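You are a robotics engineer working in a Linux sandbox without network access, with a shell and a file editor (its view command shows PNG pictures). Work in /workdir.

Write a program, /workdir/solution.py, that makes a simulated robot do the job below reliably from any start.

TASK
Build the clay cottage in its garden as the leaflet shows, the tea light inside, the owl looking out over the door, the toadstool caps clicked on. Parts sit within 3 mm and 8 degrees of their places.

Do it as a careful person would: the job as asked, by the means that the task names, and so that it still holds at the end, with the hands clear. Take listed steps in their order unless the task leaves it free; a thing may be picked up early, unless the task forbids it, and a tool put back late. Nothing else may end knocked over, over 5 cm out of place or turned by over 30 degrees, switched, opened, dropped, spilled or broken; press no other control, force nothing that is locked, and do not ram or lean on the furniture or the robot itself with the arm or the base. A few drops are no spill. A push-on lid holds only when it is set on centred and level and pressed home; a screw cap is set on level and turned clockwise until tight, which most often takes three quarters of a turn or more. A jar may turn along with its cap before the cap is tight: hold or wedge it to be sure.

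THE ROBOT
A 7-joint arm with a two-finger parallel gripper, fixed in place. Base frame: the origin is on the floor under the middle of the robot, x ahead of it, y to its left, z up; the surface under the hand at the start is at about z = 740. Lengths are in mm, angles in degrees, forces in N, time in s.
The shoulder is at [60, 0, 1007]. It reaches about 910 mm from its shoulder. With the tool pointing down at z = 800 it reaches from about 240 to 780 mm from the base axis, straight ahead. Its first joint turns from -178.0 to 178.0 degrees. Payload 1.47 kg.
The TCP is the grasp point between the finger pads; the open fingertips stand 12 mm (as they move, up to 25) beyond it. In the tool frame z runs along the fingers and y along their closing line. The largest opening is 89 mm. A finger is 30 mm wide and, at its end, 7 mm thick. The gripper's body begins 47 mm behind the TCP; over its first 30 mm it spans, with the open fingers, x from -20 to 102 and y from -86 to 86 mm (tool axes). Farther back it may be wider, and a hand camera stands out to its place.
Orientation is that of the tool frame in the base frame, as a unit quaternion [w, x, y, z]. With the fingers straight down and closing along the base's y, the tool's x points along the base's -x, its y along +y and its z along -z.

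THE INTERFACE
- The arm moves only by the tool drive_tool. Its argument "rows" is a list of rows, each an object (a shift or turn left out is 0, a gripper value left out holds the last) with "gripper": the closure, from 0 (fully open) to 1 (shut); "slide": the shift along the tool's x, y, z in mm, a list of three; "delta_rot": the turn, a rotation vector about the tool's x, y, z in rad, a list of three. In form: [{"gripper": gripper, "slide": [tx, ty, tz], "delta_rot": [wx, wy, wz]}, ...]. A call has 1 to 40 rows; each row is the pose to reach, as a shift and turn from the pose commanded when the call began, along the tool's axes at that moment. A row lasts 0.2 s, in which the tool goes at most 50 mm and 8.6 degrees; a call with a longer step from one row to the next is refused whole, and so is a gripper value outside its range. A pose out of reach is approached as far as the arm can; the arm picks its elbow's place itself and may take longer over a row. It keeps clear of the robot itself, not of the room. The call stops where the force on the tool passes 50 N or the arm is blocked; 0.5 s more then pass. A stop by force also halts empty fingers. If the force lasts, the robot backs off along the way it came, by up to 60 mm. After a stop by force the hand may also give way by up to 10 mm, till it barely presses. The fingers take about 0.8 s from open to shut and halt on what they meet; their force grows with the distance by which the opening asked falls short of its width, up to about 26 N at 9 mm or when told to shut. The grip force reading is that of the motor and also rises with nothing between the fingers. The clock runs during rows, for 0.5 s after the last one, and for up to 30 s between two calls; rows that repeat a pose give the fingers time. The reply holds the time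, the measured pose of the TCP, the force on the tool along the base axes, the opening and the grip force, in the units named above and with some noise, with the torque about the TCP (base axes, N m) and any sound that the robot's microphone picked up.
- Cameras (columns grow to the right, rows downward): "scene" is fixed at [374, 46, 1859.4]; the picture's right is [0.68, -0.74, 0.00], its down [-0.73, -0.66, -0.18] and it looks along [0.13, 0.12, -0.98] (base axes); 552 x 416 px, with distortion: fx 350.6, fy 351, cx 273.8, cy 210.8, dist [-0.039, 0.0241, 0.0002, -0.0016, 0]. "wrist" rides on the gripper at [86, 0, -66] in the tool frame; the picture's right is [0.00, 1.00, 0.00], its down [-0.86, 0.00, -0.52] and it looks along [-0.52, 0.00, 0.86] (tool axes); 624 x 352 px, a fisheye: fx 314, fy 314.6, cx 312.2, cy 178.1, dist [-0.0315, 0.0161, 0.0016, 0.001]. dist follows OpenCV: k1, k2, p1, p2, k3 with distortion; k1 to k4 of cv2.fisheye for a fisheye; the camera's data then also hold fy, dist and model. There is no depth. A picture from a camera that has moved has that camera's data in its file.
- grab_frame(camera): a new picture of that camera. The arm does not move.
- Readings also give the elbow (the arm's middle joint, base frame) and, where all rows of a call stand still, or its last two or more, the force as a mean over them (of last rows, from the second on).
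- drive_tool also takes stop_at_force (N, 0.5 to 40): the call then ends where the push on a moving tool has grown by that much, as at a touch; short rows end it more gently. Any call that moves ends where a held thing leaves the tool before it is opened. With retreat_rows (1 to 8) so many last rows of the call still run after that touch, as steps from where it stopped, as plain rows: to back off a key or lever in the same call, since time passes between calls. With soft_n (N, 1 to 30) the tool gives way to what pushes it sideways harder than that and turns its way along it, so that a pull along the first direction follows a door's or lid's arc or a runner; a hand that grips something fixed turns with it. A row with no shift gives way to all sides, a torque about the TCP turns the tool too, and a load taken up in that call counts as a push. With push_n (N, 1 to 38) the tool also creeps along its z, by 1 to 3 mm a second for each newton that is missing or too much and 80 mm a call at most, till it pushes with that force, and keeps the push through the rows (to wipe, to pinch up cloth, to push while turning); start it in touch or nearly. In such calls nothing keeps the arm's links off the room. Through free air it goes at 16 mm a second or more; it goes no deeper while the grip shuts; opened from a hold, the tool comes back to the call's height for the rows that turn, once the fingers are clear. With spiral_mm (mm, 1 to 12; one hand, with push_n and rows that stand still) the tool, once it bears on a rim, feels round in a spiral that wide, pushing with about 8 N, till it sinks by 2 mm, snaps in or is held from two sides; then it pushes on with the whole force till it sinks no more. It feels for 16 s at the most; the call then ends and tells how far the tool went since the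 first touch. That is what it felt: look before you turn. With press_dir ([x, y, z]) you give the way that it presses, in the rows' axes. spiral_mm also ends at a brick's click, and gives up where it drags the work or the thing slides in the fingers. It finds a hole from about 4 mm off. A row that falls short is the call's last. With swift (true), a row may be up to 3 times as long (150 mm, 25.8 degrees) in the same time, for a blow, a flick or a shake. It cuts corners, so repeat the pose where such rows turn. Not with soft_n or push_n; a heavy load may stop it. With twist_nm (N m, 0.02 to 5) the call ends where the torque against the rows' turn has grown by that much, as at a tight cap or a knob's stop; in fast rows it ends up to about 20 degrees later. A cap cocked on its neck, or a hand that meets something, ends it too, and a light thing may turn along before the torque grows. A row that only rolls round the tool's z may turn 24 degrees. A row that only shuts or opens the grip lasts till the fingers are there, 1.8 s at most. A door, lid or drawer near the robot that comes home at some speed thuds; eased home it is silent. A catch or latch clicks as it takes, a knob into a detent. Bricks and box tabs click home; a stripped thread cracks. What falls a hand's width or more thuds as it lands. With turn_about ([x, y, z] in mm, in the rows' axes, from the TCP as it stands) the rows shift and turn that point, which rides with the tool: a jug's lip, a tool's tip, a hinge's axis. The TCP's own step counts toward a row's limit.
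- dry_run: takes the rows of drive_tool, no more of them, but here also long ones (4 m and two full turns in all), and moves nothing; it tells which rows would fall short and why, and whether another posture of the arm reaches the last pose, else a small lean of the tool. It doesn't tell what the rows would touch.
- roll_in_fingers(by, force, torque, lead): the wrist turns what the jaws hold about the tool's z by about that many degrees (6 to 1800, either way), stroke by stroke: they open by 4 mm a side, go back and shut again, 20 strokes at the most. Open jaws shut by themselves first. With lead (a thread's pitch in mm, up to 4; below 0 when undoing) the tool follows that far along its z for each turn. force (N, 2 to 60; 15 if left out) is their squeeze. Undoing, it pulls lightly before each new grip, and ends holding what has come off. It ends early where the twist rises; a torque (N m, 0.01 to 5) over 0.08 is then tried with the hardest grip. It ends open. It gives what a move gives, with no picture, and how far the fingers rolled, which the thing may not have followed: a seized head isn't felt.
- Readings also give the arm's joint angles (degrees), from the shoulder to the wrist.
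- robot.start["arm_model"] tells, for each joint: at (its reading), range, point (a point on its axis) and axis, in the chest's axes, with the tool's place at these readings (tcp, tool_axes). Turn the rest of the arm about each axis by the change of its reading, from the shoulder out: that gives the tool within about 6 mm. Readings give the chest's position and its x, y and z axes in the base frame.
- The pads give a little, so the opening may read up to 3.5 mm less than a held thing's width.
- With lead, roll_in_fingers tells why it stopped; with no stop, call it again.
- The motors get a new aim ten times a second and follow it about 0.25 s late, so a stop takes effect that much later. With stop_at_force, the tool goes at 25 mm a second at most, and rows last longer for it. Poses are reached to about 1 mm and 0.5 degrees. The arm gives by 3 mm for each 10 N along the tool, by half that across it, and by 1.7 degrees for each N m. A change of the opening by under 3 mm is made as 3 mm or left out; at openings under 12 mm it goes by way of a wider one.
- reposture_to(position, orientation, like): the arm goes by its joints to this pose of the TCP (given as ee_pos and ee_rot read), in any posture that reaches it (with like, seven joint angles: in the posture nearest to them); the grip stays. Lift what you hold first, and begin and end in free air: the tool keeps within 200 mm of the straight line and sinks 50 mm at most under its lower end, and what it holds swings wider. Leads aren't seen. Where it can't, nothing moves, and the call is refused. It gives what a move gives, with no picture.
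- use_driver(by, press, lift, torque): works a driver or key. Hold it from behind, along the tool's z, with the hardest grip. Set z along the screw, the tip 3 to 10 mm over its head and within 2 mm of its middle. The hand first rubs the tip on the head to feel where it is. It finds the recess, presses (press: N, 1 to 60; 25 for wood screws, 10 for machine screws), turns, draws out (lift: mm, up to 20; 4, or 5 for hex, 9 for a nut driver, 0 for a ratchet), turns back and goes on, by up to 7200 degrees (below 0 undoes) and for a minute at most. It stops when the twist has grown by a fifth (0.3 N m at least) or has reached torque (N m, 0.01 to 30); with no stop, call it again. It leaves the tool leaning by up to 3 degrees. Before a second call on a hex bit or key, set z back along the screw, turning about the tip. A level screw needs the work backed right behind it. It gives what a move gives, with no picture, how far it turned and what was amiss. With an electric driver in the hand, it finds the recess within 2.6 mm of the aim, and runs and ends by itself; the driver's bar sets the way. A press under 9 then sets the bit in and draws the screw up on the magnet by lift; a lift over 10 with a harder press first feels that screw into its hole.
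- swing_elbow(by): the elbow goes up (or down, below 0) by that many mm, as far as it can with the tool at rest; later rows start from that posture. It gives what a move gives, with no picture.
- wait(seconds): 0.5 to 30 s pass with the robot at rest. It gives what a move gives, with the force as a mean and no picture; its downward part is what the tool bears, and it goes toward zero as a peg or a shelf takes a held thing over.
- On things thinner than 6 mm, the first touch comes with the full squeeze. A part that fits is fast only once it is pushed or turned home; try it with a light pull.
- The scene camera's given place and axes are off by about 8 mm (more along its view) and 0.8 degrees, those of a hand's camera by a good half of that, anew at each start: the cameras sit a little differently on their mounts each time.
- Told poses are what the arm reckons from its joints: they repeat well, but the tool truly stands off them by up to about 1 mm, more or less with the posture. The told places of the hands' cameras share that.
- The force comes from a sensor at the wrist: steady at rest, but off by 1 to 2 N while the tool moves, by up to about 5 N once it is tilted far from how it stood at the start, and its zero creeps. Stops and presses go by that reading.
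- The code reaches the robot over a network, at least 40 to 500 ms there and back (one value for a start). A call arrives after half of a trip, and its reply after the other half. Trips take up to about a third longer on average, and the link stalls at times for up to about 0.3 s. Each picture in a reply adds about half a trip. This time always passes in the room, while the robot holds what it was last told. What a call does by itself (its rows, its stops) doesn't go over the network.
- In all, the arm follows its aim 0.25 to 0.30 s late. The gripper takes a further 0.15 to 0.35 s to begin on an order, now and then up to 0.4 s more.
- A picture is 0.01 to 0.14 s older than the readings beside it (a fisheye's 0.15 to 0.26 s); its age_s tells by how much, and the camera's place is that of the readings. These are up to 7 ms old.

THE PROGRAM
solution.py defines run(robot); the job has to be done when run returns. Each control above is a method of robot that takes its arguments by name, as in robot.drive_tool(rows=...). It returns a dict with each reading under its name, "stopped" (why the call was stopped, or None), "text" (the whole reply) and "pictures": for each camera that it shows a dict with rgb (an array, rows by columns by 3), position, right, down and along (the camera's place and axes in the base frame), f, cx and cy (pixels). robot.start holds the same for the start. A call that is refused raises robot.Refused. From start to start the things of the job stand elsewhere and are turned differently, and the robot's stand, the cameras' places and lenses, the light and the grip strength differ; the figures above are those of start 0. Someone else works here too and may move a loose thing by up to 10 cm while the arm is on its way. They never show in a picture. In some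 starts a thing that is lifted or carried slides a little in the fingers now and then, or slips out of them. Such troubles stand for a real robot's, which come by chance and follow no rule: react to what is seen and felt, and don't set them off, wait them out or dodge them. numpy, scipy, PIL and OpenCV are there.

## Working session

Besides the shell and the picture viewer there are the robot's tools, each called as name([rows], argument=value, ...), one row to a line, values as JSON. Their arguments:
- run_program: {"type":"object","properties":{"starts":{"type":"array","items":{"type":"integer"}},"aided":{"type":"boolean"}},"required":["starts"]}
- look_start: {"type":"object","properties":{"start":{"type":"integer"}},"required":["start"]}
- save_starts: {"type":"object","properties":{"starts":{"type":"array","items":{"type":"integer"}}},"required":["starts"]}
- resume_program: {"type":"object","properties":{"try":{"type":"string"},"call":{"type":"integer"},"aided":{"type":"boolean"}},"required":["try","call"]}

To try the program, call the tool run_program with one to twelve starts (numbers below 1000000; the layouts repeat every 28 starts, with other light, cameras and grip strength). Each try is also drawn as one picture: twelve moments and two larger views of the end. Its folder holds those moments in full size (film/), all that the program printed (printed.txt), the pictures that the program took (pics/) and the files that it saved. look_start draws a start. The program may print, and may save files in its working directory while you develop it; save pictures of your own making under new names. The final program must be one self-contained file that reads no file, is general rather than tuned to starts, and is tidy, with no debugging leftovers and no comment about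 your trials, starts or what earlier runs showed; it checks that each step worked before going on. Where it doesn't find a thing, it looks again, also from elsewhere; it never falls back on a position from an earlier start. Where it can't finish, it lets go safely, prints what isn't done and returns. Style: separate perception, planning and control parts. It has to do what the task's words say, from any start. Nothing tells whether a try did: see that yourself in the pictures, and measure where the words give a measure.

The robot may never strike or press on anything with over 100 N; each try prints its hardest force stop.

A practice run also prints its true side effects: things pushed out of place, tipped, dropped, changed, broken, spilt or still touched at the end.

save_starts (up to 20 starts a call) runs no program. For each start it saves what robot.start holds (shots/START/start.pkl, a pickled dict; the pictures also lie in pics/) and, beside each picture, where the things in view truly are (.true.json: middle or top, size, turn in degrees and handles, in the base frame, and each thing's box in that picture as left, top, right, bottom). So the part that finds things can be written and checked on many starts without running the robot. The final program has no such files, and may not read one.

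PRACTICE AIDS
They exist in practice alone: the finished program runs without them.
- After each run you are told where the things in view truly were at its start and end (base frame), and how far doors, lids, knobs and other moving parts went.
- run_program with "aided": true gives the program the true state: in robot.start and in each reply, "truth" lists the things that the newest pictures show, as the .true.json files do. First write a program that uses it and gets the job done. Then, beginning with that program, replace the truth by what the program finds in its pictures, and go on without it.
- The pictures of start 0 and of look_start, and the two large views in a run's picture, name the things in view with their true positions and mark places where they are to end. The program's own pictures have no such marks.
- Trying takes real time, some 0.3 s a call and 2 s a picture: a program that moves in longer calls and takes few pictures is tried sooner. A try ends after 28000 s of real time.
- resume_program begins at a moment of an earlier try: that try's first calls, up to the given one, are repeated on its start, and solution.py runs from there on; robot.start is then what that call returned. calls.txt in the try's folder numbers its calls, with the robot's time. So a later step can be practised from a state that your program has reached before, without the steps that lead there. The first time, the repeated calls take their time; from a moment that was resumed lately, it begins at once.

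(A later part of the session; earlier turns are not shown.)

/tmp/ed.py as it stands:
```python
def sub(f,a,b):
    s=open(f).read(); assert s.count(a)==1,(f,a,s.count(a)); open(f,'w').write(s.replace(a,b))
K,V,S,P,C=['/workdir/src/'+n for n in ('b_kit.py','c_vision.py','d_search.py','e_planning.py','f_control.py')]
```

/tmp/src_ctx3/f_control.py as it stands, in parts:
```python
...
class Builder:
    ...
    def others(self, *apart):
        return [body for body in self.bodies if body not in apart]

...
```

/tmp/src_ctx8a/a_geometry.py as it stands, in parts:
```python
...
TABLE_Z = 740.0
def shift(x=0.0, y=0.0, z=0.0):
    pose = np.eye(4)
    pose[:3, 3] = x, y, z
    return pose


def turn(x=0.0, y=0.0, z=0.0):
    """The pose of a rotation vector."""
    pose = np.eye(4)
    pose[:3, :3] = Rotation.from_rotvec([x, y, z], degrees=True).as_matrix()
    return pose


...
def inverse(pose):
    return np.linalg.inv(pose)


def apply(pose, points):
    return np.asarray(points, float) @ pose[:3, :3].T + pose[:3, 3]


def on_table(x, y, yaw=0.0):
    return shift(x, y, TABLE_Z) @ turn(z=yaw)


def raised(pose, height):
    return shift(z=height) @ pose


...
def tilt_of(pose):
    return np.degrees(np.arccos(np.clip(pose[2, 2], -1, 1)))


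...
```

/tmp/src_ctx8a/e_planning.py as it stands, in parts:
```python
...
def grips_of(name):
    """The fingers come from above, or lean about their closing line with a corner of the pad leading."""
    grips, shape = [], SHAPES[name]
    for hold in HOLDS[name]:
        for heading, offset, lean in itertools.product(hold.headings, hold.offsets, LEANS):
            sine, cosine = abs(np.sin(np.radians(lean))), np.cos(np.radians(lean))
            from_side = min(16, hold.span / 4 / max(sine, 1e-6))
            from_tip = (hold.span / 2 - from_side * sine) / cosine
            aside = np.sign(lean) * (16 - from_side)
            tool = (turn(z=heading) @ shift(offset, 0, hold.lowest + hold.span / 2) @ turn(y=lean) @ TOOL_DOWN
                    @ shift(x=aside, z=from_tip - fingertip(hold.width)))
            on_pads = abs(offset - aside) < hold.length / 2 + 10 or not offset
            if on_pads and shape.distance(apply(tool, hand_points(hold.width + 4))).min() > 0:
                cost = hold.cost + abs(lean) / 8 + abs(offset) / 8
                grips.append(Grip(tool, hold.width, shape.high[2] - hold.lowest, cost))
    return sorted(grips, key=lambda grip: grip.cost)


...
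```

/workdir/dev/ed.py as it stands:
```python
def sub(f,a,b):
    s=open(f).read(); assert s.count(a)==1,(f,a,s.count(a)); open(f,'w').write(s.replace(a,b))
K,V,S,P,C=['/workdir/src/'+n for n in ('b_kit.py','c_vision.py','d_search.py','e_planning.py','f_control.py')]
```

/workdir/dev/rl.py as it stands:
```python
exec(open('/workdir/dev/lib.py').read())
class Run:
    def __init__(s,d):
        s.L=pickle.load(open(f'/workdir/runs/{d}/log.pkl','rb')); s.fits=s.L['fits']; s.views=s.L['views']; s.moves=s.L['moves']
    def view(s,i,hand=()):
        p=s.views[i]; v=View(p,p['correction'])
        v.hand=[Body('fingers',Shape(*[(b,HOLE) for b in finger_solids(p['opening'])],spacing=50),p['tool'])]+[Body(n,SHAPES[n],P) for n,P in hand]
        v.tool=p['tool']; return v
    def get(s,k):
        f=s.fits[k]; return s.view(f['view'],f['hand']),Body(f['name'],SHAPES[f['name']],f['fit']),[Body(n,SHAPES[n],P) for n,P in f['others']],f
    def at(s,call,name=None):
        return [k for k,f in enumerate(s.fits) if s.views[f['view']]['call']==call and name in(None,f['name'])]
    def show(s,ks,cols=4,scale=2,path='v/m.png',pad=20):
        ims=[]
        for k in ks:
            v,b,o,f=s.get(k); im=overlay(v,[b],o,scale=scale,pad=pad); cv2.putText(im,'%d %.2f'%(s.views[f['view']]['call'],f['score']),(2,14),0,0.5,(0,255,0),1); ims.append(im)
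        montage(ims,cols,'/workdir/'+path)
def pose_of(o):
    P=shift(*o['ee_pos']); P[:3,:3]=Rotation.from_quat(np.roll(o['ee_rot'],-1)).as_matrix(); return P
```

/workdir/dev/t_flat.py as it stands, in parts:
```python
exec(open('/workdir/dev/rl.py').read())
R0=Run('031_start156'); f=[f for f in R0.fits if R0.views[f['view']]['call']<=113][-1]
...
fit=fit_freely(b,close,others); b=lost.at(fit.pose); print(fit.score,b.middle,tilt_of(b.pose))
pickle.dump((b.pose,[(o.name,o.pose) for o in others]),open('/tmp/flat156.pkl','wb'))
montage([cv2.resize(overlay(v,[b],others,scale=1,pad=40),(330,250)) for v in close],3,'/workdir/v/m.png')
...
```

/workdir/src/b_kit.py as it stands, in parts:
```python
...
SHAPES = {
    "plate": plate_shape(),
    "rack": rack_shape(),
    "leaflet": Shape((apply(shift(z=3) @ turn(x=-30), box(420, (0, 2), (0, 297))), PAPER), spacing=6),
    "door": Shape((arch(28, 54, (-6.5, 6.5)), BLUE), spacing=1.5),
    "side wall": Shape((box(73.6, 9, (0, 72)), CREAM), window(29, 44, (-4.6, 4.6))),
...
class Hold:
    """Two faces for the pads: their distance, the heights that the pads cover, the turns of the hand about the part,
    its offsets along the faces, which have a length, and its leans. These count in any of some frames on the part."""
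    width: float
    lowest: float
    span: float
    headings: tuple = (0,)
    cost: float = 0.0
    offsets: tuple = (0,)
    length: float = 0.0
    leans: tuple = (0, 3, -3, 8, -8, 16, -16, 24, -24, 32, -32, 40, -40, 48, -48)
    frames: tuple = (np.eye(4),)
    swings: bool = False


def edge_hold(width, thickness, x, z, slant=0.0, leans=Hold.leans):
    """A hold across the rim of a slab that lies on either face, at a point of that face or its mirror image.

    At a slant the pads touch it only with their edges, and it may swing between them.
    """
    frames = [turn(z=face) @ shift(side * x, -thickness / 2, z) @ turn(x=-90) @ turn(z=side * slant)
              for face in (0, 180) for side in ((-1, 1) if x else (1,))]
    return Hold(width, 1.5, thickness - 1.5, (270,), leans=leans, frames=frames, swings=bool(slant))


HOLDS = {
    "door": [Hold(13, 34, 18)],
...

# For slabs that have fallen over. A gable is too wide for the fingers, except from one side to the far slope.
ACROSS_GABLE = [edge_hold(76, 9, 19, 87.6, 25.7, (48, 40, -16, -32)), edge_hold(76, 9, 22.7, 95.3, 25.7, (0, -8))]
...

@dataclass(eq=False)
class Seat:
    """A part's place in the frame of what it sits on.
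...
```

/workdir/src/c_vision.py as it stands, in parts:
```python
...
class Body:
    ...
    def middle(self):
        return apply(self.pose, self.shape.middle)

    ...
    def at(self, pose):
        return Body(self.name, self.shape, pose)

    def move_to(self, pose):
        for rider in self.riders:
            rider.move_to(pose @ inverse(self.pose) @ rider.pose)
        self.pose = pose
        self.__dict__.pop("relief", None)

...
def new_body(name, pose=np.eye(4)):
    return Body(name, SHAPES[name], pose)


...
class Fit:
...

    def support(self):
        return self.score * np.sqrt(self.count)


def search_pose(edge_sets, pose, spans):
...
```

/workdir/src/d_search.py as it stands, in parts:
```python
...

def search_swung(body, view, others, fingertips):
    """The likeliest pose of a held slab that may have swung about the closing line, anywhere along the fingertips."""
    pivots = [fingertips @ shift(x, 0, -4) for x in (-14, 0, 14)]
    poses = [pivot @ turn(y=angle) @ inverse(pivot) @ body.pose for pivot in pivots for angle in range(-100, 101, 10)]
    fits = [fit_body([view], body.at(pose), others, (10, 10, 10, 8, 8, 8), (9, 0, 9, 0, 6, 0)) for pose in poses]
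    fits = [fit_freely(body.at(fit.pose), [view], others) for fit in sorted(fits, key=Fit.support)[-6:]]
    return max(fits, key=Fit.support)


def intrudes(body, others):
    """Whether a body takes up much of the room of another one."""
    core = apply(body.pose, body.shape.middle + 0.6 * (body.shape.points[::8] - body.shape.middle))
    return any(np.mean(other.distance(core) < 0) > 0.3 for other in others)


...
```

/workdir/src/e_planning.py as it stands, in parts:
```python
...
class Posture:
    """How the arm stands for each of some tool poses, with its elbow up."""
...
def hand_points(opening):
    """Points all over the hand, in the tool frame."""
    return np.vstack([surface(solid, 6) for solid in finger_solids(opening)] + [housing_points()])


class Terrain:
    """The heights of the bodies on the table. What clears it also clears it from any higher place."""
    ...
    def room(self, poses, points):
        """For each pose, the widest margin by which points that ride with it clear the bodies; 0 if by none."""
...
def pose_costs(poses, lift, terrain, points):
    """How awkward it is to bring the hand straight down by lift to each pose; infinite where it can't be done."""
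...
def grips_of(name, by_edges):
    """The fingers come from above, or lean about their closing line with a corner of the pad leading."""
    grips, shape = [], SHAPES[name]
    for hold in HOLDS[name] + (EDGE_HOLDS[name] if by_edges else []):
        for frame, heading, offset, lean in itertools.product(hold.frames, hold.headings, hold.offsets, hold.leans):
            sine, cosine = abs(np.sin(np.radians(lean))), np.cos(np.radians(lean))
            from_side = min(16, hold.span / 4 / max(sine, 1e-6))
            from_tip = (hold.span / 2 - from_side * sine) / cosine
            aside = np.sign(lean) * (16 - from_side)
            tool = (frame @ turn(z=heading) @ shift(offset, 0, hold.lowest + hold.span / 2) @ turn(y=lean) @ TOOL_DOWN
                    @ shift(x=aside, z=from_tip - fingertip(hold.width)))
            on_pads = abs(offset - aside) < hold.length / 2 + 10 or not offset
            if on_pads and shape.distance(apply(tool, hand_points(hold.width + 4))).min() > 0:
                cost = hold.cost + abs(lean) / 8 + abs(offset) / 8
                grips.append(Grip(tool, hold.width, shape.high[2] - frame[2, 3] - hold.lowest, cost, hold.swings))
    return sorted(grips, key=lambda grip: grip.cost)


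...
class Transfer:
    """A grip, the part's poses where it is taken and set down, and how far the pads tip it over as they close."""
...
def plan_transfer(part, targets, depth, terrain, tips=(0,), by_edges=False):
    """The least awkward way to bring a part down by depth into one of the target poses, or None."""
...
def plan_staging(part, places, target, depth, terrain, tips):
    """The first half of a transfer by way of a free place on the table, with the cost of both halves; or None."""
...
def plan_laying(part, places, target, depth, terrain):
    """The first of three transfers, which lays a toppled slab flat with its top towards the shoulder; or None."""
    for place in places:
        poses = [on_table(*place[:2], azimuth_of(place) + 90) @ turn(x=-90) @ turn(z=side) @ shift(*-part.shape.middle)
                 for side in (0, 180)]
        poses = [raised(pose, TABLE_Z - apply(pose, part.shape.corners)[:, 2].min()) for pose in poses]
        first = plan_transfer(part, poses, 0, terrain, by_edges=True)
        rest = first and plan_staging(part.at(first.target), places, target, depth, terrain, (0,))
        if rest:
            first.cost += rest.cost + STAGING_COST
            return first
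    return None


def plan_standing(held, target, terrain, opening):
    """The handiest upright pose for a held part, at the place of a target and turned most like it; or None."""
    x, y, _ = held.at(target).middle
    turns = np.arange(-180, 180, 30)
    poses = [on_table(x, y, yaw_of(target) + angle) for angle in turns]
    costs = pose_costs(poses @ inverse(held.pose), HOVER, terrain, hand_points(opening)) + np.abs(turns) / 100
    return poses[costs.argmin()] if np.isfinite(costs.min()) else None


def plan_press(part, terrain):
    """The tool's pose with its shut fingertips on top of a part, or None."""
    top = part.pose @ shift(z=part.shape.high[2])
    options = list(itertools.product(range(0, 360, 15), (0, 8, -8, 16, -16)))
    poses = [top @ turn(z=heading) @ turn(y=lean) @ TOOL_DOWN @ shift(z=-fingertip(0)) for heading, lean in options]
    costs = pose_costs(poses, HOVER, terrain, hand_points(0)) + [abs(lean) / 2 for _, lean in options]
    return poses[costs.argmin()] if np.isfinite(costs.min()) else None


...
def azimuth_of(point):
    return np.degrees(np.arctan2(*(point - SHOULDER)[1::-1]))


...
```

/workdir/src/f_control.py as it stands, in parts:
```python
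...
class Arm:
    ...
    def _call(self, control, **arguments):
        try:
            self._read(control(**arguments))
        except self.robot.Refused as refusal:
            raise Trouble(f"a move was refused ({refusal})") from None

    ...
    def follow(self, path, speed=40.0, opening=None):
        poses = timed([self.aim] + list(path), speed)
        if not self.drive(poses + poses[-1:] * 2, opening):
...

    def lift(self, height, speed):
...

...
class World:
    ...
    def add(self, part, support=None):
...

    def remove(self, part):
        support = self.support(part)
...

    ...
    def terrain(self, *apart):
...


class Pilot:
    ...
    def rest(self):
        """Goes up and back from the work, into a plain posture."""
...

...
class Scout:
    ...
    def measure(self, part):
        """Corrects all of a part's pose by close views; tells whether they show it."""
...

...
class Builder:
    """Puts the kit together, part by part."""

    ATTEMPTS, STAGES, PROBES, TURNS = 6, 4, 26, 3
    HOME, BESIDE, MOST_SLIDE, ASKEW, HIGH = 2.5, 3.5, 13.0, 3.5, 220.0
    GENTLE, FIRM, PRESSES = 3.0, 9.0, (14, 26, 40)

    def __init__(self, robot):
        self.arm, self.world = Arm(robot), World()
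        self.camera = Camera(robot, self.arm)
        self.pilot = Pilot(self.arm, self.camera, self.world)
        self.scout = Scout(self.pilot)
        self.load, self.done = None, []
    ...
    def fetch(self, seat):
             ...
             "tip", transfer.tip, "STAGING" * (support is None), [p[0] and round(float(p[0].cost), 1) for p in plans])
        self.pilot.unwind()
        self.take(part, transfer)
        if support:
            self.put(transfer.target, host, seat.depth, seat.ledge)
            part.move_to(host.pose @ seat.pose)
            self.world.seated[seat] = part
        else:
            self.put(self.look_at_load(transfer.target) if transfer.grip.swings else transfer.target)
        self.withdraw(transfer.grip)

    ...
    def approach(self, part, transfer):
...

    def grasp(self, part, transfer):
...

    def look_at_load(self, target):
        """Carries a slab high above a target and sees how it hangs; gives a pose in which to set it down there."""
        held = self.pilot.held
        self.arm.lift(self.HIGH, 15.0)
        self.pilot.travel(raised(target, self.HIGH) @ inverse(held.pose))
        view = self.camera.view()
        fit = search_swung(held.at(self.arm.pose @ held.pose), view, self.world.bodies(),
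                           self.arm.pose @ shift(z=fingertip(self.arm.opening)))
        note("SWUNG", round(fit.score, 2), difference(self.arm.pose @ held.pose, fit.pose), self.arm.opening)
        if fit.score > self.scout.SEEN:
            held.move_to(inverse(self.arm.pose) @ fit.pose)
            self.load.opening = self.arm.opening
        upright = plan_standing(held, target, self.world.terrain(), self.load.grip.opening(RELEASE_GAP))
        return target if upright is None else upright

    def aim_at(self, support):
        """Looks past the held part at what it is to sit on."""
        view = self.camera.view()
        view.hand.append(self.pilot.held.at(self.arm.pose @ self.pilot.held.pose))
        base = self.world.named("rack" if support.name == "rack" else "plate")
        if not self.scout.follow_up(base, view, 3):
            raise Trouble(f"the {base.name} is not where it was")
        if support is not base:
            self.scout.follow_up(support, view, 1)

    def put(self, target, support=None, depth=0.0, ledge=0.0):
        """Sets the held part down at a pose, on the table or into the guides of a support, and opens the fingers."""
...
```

resume_program(try="037_start156", call=119, aided=true)

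```text
start 156: the program ran to its end; ended at 385 s after 26 calls; force stops 0; side effects: none; picture: runs/044_start156/film.png
truly, at the start (base frame, mm): garden plate middle [412.0, 231.0, 780.0], turned -37.0 degrees; electric tea light middle [681.0, -53.0, 758.0], turned -61.0 degrees; cottage door middle [191.0, 346.0, 773.0], turned -34.0 degrees; doorway gable middle [279.0, 478.0, 802.0], turned -34.0 degrees; cottage side wall middle [220.0, 389.0, 782.0], turned -34.0 degrees; window gable middle [308.0, 521.0, 802.0], turned -34.0 degrees; cottage side wall middle [249.0, 432.0, 782.0], turned -34.0 degrees; cottage roof middle [683.0, 119.0, 783.0], turned -156.0 degrees; chimney middle [475.0, 24.0, 759.0], turned 143.0 degrees; chimney pot middle [337.0, 91.0, 748.0], turned 151.0 degrees; little owl middle [593.0, -34.0, 759.0], turned -11.0 degrees; large fir tier middle [348.0, 608.0, 750.0], turned 129.0 degrees; medium fir tier middle [419.0, 508.0, 750.0], turned -179.0 degrees; small fir tier middle [232.0, 621.0, 757.0], turned 2.0 degrees; picket fence middle [800.0, 35.0, 759.0], turned -119.0 degrees; picket fence middle [628.0, -153.0, 759.0], turned 160.0 degrees
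truly, at the end (base frame, mm): garden plate middle [412.0, 231.0, 780.0], turned -37.0 degrees; electric tea light middle [393.0, 275.0, 762.0], turned -22.0 degrees; cottage door middle [368.0, 242.0, 771.0], turned 144.0 degrees; doorway gable middle [369.0, 244.0, 800.0], turned -37.0 degrees; cottage side wall middle [220.0, 389.0, 782.0], turned -34.0 degrees; window gable middle [343.0, 584.0, 759.0], turned -34.0 degrees; cottage side wall middle [249.0, 432.0, 782.0], turned -34.0 degrees; cottage roof middle [683.0, 119.0, 783.0], turned -156.0 degrees; chimney middle [475.0, 24.0, 759.0], turned 143.0 degrees; little owl middle [593.0, -34.0, 759.0], turned -11.0 degrees; medium fir tier middle [419.0, 508.0, 750.0], turned -179.0 degrees; small fir tier middle [232.0, 621.0, 757.0], turned 2.0 degrees; picket fence middle [800.0, 35.0, 759.0], turned -119.0 degrees; picket fence middle [628.0, -153.0, 759.0], turned 160.0 degrees; toadstool cap middle [597.0, 334.0, 749.0], turned -52.0 degrees; toadstool cap middle [783.0, -143.0, 749.0], turned 27.0 degrees
(88, 560, 840, -66, 0) reserve [144.] [ True] [12] [-0.2  0.4  0.1  0.1  0.2  0.1] [110.3, 39.8, -24.9, 141.7, -4.4, -65.0, 17.3]
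   back [78.0, 6.8, -10.4, 111.7, 1.4, 61.7, -1.2]
(88, 560, 835, -82, 0) reserve [166.] [ True] [12] [-0.4 -0.   0.2 -0.1 -0.  -0. ] [80.2, 53.2, 8.3, 133.5, -1.7, -88.1, -6.9]
   back [79.2, 6.8, -11.6, 111.8, 1.4, 61.7, -1.1]
(88, 620, 835, -90, 0) reserve [213.] [ True] [12] the arm was stopped (stopped in row 6: the arm was blocked (forearm on something outside); the commanded pose is now the measured one) [79.3, 55.5, 10.0, 120.9, -2.9, -85.7, -8.2]
   back [94.8, 7.2, -27.8, 112.2, 3.5, 61.4, -2.3]
(88, 470, 835, -82, 0) reserve [76.] [ True] [12] [-1.2 -0.5 -0.1 -0.   0.3 -0.2] [33.7, 77.0, 48.4, 150.4, -19.8, -94.6, -58.0]
   back [35.1, 58.8, 78.6, 70.3, 122.7, -90.9, -145.3]
(88, 560, 835, -82, 25) reserve [166.] [ True] [12] the arm fell short [28.5, 72.0, 101.9, 87.9, 99.6, -94.8, -175.7]
   back [34.9, 58.8, 78.5, 70.3, 123.0, -90.7, -146.0]
(-20, 560, 900, -82, 0) reserve [166.] [ True] [12] [ 0.8 -0.7  1.2  0.2  0.1  0.2] [-72.6, 64.6, 59.4, 140.8, -4.2, -79.8, -51.9]
   back [-148.2, -32.4, 95.4, 109.9, 34.6, 70.3, -25.0]
```

```bash
cd /workdir && tail -2 runs/040_start156/calls.txt; cat > /tmp/j1.py <<'E'
def job(b):
    def truth(tag):
        o=b.camera.robot.grab_frame(camera="wrist"); print(tag,[(t['centre'],t.get('tilt'),t['yaw']) for t in o['truth'] if t['name']=='window gable'],b.arm.opening,end=' ')
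        if held is not None: h=part.at(b.arm.pose@held); print('believed',h.middle.round(),round(tilt_of(h.pose)))
        else: print()
    held=None
    part=b.last; b.world.remove(part)
    part.move_to(on_table(130,558,155)@shift(z=9.3)@turn(x=-90)@shift(z=-56)); b.pilot.rest()
    print(b.scout.measure(part),part.middle); b.world.add(part); T=b.world.terrain(part)
    best=None
    for g in grips_of(part.name,True):
        if g.swings and 180-tilt_of(g.tool)<50:
            Q=part.pose@g.tool; c=pose_costs([Q],20,T,hand_points(88))[0]
            up=part.pose@shift(y=9.3)@turn(x=90)@shift(y=-9.3)
            print(round(180-tilt_of(Q)),c,T.room([Q],hand_points(88)),Posture(Q[None]).reserve,'up',Posture((up@g.tool)[None]).reserve)
            if np.isfinite(c): best=g
    if not best: return
    tr=Transfer(best,part.pose,part.pose,0,88,0)
    b.approach(part,tr); b.grasp(part,tr); held=inverse(b.arm.pose)@part.pose; truth('gripped'); A=b.arm.aim
    H=part.pose@shift(y=4.5)
    for a in (15,30,45,60):
        b.arm.follow([H@turn(x=k)@inverse(H)@A for k in (a-10,a-5,a)],5.); truth(a)
    b.arm.lift(30,5.); truth('lifted'); b.arm._call(b.arm.robot.wait,seconds=4); truth('waited')
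E
python3 dev/restore.py 031_start156 113 /tmp/j1.py
```

```text
202 491.5 s grab_frame
203 495.9 s grab_frame
```

resume_program(try="040_start156", call=173, aided=true)

```text
start 156: the program ran to its end; ended at 465 s after 18 calls; force stops 0; side effects: ct back gable is still touched; picture: runs/045_start156/film.png
truly, at the start (base frame, mm): garden plate middle [412.0, 231.0, 780.0], turned -37.0 degrees; electric tea light middle [681.0, -53.0, 758.0], turned -61.0 degrees; cottage door middle [191.0, 346.0, 773.0], turned -34.0 degrees; doorway gable middle [279.0, 478.0, 802.0], turned -34.0 degrees; cottage side wall middle [220.0, 389.0, 782.0], turned -34.0 degrees; window gable middle [308.0, 521.0, 802.0], turned -34.0 degrees; cottage side wall middle [249.0, 432.0, 782.0], turned -34.0 degrees; cottage roof middle [683.0, 119.0, 783.0], turned -156.0 degrees; chimney middle [475.0, 24.0, 759.0], turned 143.0 degrees; chimney pot middle [337.0, 91.0, 748.0], turned 151.0 degrees; little owl middle [593.0, -34.0, 759.0], turned -11.0 degrees; large fir tier middle [348.0, 608.0, 750.0], turned 129.0 degrees; medium fir tier middle [419.0, 508.0, 750.0], turned -179.0 degrees; small fir tier middle [232.0, 621.0, 757.0], turned 2.0 degrees; picket fence middle [800.0, 35.0, 759.0], turned -119.0 degrees; picket fence middle [628.0, -153.0, 759.0], turned 160.0 degrees
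truly, at the end (base frame, mm): garden plate middle [412.0, 231.0, 780.0], turned -37.0 degrees; window gable middle [129.0, 572.0, 747.0], turned 155.0 degrees; cottage side wall middle [249.0, 432.0, 782.0], turned -34.0 degrees; cottage roof middle [683.0, 119.0, 783.0], turned -156.0 degrees; chimney middle [475.0, 24.0, 759.0], turned 143.0 degrees; chimney pot middle [337.0, 91.0, 748.0], turned 151.0 degrees; little owl middle [593.0, -34.0, 759.0], turned -11.0 degrees; large fir tier middle [348.0, 609.0, 750.0], turned 129.0 degrees; medium fir tier middle [419.0, 508.0, 750.0], turned -179.0 degrees; small fir tier middle [232.0, 621.0, 757.0], turned 2.0 degrees; picket fence middle [800.0, 35.0, 759.0], turned -119.0 degrees; picket fence middle [628.0, -153.0, 759.0], turned 160.0 degrees; toadstool cap middle [597.0, 334.0, 749.0], turned -52.0 degrees; toadstool cap middle [783.0, -143.0, 749.0], turned 27.0 degrees; slab holder middle [249.0, 432.0, 747.0], turned -34.0 degrees
True [131.39 558.39 747.1 ]
132 inf [0] [134.16] up [209.74]
132 inf [0] [95.76] up [213.43]
48 0.1990639988611491 [12] [202.85] up [-140.25]
48 1.0626689732279324 [6] [134.19] up [-90.49]
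gripped [([131.0, 559.0, 747.0], 90, 155.0)] 72.8 believed [131. 558. 747.] 90
JOB TROUBLE the arm was stopped (stopped in row 4: the held thing left the tool; the commanded pose is now the measured one)
```

```bash
cd /workdir && python3 - <<'E'
exec(open('/workdir/dev/ed.py').read())
def cut(f,a,b,new=''):
    s=open(f).read(); i=s.index(a); j=s.index(b,i); open(f,'w').write(s[:i]+new+s[j:])
sub(K,'''    swings: bool = False
''','')
cut(K,'def edge_hold(','HOLDS = {','''def edge_hold(width, y, z, xs=(0,)):
    """A hold from behind a slab: across a rim that reaches between two values of y, at a height and at any of xs."""
    return Hold(width, 0, y[1] - y[0], (270,), frames=[shift(x, y[0], z) @ turn(x=-90) for x in xs])


''')
cut(K,'# For slabs that have fallen over','@dataclass(eq=False)\nclass Seat','''# For slabs that have fallen over. A gable is too wide for the fingers, but each pair of its rails is not.
RAILS = edge_hold(18.5, (5.3, 9.3), 58, (-40, 40))
EDGE_HOLDS = {"door": edge_hold(28, (-5, 6.5), 41), "side wall": edge_hold(73.6, (-3, 4.5), 54),
              "doorway gable": RAILS, "window gable": RAILS}


''')
sub(P,'''(EDGE_HOLDS[name] if by_edges else [])''','''([EDGE_HOLDS[name]] if by_edges else [])''')
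sub(P,'''    swings: bool
''','')
sub(P,''', cost, hold.swings))''',''', cost))''')
cut(P,'def plan_standing(','def plan_press(')
cut(S,'def search_swung(','def intrudes(')
sub(V,'''
    def support(self):
        return self.score * np.sqrt(self.count)
''','')
cut(C,'    def look_at_load(','    def aim_at(')
sub(C,'''self.put(self.look_at_load(transfer.target) if transfer.grip.swings else transfer.target)''','''self.put(transfer.target)''')
sub(C,'''ASKEW, HIGH = 2.5, 3.5, 13.0, 3.5, 220.0''','''ASKEW = 2.5, 3.5, 13.0, 3.5''')
sub(P,'''        poses = [on_table(*place[:2], azimuth_of(place) + 90) @ turn(x=-90) @ turn(z=side) @ shift(*-part.shape.middle)
                 for side in (0, 180)]
        poses = [raised(pose, TABLE_Z - apply(pose, part.shape.corners)[:, 2].min()) for pose in poses]
        first = plan_transfer(part, poses, 0, terrain, by_edges=True)
''','''        flat = (on_table(*place[:2], azimuth_of(place) - 90) @ turn(x=90)
                @ shift(0, -part.shape.low[1], -part.shape.middle[2]))
        first = plan_transfer(part, [flat], 0, terrain, by_edges=True)
''')
E
cat > /tmp/t.py <<'E'
exec(open('/workdir/dev/rl.py').read())
P,O=pickle.load(open('/tmp/flat156.pkl','rb')); others=[new_body(n,p) for n,p in O]; T=Terrain(others); plate=others[[o.name for o in others].index('plate')]
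places=np.array([[127,556,740.],[80,590,740]])
for n in ('door','side wall','window gable'):
    print(n,len(grips_of(n,True))-len(grips_of(n,False)))
    for yaw in range(0,360,60):
        p=on_table(-40,620,yaw)@turn(x=90)@shift(0,-SHAPES[n].low[1],-SHAPES[n].middle[2]); b=new_body(n,p); tg=on_table(500,300,0)@shift(z=60); t=time.time()
        st=plan_staging(b,places,tg,10,T,(0,)); ly=None if st else plan_laying(b,places,tg,10,T)
        print('  ',yaw,'stand',st and (round(st.cost,1),round(180-tilt_of(st.grip.tool))),'lay',ly and (round(ly.cost,1),round(180-tilt_of(ly.grip.tool)),ly.target[:3,2].round(2),apply(ly.target,b.shape.corners)[:,2].min().round(1)),round(time.time()-t,1))
E
python3 /tmp/t.py; grep -n "== side wall\|== door\|gripped" runs/031_start159/notes.txt | head -12; ls runs | grep -c . 
```

```text
door 15
   0 stand (np.float64(11.3), 42) lay None 0.1
   60 stand (np.float64(11.5), 42) lay None 0.0
   120 stand None lay (np.float64(16.6), 90, array([-0.12, -0.99,  0.  ]), np.float64(740.0)) 0.0
   180 stand None lay (np.float64(18.7), 90, array([-0.12, -0.99,  0.  ]), np.float64(740.0)) 0.0
   240 stand None lay (np.float64(16.6), 90, array([-0.12, -0.99,  0.  ]), np.float64(740.0)) 0.0
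   300 stand (np.float64(11.5), 42) lay None 0.0
side wall 15
   0 stand (np.float64(11.3), 42) lay None 0.1
   60 stand (np.float64(11.5), 42) lay None 0.0
   120 stand None lay (np.float64(16.6), 90, array([-0.12, -0.99,  0.  ]), np.float64(740.0)) 0.0
   180 stand None lay (np.float64(18.7), 90, array([-0.12, -0.99,  0.  ]), np.float64(740.0)) 0.0
   240 stand None lay (np.float64(16.6), 90, array([-0.12, -0.99,  0.  ]), np.float64(740.0)) 0.0
   300 stand (np.float64(11.5), 42) lay None 0.0
window gable 30
   0 stand (np.float64(10.3), 50) lay None 0.1
   60 stand (np.float64(10.5), 50) lay None 0.0
   120 stand (np.float64(10.6), 50) lay None 0.0
   180 stand None lay (np.float64(17.3), 90, array([-0.12, -0.99,  0.  ]), np.float64(740.0)) 0.1
   240 stand None lay (np.float64(15.6), 90, array([-0.12, -0.99,  0.  ]), np.float64(740.0)) 0.1
   300 stand (np.float64(10.5), 50) lay None 0.0
17:[45] gripped 35.9 37 [ 0.1  -0.08 -0.09  0.14  0.09  0.02]
28:[62] == door 1.3 w 13 lean 0 tip 0  [1.3]
32:[72] gripped 12.9 13 [ 0.07 -0.17 -0.52  0.3   0.03  0.09]
38:[84] == doorway gable 0.3 w 9 lean 0 tip 0  [0.3]
42:[94] gripped 8.9 9 [ 0.11  0.04 -0.    0.3   0.02 -0.12]
52:[115] gripped 9.2 9 [ 0.31 -0.09  0.26  0.11  0.07 -0.05]
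58:[127] == side wall 0.7 w 9 lean 3 tip 0  [0.7, 0.7]
62:[135] gripped 9.2 9 [ 0.42  0.17  0.13 -0.08 -0.13 -0.11]
68:[149] == side wall 0.7 w 9 lean 3 tip 0  [0.7]
72:[158] gripped 8.9 9 [ 0.32 -0.26  0.53  0.22  0.   -0.23]
99:[212] gripped 15.9 15.6 [ 0.44  0.11 -0.15  0.02 -0.1   0.07]
108:[232] gripped 23.7 24 [-0.03 -0.01 -0.   -0.25 -0.05 -0.08]
97
```

```bash
cd /workdir && ls && ls dev && wc -l src/*.py && cat dev/j_drop.py && cat dev/restore.py && cat dev/final.py
```

```text
dev
pics
runs
shots
solution.py
src
start0
v
adhoc.py
base.py
base2.py
cal5.pkl
cam_tmp.py
col.py
ed.py
ex1.py
ex2.py
ex3.py
extra.py
final.py
hook.py
j_drop.py
j_lost.py
leaf.py
lib.py
m2a.py
m2b.py
m_fing.py
m_plate.py
m_rack.py
m_small.py
m_small2.py
mk.sh
mod.py
mod2.py
mont.py
probe.py
q1.py
q10.py
q11.py
q12.py
q13.py
q14.py
q15.py
q16.py
q17.py
q18.py
q2.py
q3.py
q4.py
q5.py
q6.py
q7.py
q8.py
q9.py
restore.py
rl.py
sm.py
t2.py
t3.py
t4.py
t_edge.py
t_fall.py
t_fall2.py
t_find.py
t_find2.py
t_flat.py
t_plan.py
  158 src/a_geometry.py
  216 src/b_kit.py
  296 src/c_vision.py
  291 src/d_search.py
  338 src/e_planning.py
  704 src/f_control.py
 2003 total
def job(b):
    part=b.last; arm=b.arm
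    assert arm.opening>5, 'not held'
    P=part.pose
    way=P[:3,:3]@np.array(OFFSET)
    arm.follow([raised(arm.aim,OFFSET[2])],6.0)
    about=P@shift(z=12+OFFSET[2]+40)
    arm.follow([shift(way[0],way[1],0)@about@turn(x=TIP)@inverse(about)@arm.aim],6.0)
    arm.drive([arm.aim]*3,80); arm.lift(80,20.)
    o=b.camera.robot.grab_frame(camera="wrist"); print([(t['name'],t['centre'],t.get('tilt')) for t in o['truth'] if 'gable' in t['name'] or 'wall' in t['name'] or 'door' in t['name']])
    b.world.lose(part)
    b.pilot.rest(); b.scout.take_stock()
    for s in [s for s in SEATS if s not in b.done][:COUNT]: b.fill(s)
    b.stand_clear()
"""python3 dev/restore.py RUN CALL body.py : solution.py = dev build whose Builder starts from the logged state at CALL.
body.py defines job(builder)."""
exec(open('/workdir/dev/rl.py').read())
R=Run(sys.argv[1]); call=int(sys.argv[2])
f=[f for f in R.fits if R.views[f['view']]['call']<=call and len(f['others'])>3][-1]
bodies=f['others']+[(f['name'],f['fit'])]
corr=R.views[f['view']]['correction']
plate=Body('plate',SHAPES['plate'],[P for n,P in bodies if n=='plate'][0])
tab=table_tone([R.view(i) for i in range(10)],plate)
state=dict(bodies=[(n,P.round(5).tolist()) for n,P in bodies],corr=corr.tolist(),table=tab.tolist(),last=f['name'])
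src=''.join(open(f).read() for f in sorted(glob.glob('/workdir/src/*.py')))
open('/workdir/solution.py','w').write(src+'\n_S='+repr(state)+'''
class _Start(dict): pass
def run(robot):
    if "wrist" not in robot.start.get("pictures", {}):
        st = dict(robot.start); st["pictures"] = robot._r.grab_frame(camera="wrist")["pictures"]; robot.start = st
    if "ee_pos" not in robot.start or "joint angles" not in robot.start:
        st = dict(robot._r.wait(seconds=0.5)); st["pictures"] = robot.start["pictures"]; robot.start = st
    b = Builder(robot); w = b.world
    b.camera.correction, b.camera.table = np.array(_S["corr"]), np.array(_S["table"], np.float32)
    B = [new_body(n, np.array(P)) for n, P in _S["bodies"]]
    b.last = B[-1]
    for x in B:
        if x.name in ("plate", "rack", "leaflet"): w.add(x)
    B = [x for x in B if x not in w.standing]
    for seat in SEATS:
        host = w.named(seat.host)
        for x in B:
            if host and x.name == seat.name and seat not in w.seated and np.linalg.norm((host.pose @ seat.pose - x.pose)[:3, 3]) < 5:
                w.add(x, host); w.seated[seat] = x; B.remove(x); b.done.append(seat)
    for x in B: w.add(x, w.named("rack") if x.name in EDGE_HOLDS and abs(x.pose[2, 3] - 746) < 2 else None)
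    try: job(b)
    except Trouble as t: print("JOB TROUBLE", t)
    o = robot.grab_frame(camera="wrist")
'''+open(sys.argv[3]).read()+open('/workdir/dev/hook.py').read())
"""Builds the final solution.py: the sources without the development notes."""
import ast,glob
s=''.join(open(f).read() for f in sorted(glob.glob('/workdir/src/*.py')))
L=s.split('\n'); drop=set()
for n in ast.walk(ast.parse(s)):
    if isinstance(n,ast.Expr) and isinstance(n.value,ast.Call) and getattr(n.value.func,'id','')=='note':
        drop|=set(range(n.lineno-1,n.end_lineno))
out='\n'.join(l for i,l in enumerate(L) if i not in drop)
import re
out=re.sub(r'\n+(# =+\n# [A-Z])',r'\n\n\n\1',out)
tree=ast.parse(out); assert 'note(' not in out
open('/workdir/solution.py','w').write(out)
words=re.findall(r'[A-Za-z_]\w*',out)
import collections; cnt=collections.Counter(words); defs=set()
for n in ast.walk(tree):
    if isinstance(n,(ast.FunctionDef,ast.ClassDef)): defs.add(n.name)
    if isinstance(n,ast.Name) and isinstance(n.ctx,ast.Store): defs.add(n.id)
    if isinstance(n,ast.Attribute) and isinstance(n.ctx,ast.Store): defs.add(n.attr)
    if isinstance(n,ast.arg): defs.add(n.arg)
print('once only:',[d for d in defs if cnt[d]<2])
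for f in ast.walk(tree):
    if isinstance(f,ast.FunctionDef):
        st={n.id for n in ast.walk(f) if isinstance(n,ast.Name) and isinstance(n.ctx,ast.Store)}|{a.arg for a in f.args.args}
        ld={n.id for n in ast.walk(f) if isinstance(n,ast.Name) and isinstance(n.ctx,ast.Load)}
        if st-ld-{'_','self'}: print('unused in',f.name,st-ld-{'_','self'})
print(len(out.split('\n')),'lines; long:',[(i+1,len(l)) for i,l in enumerate(out.split('\n')) if len(l)>120])
```

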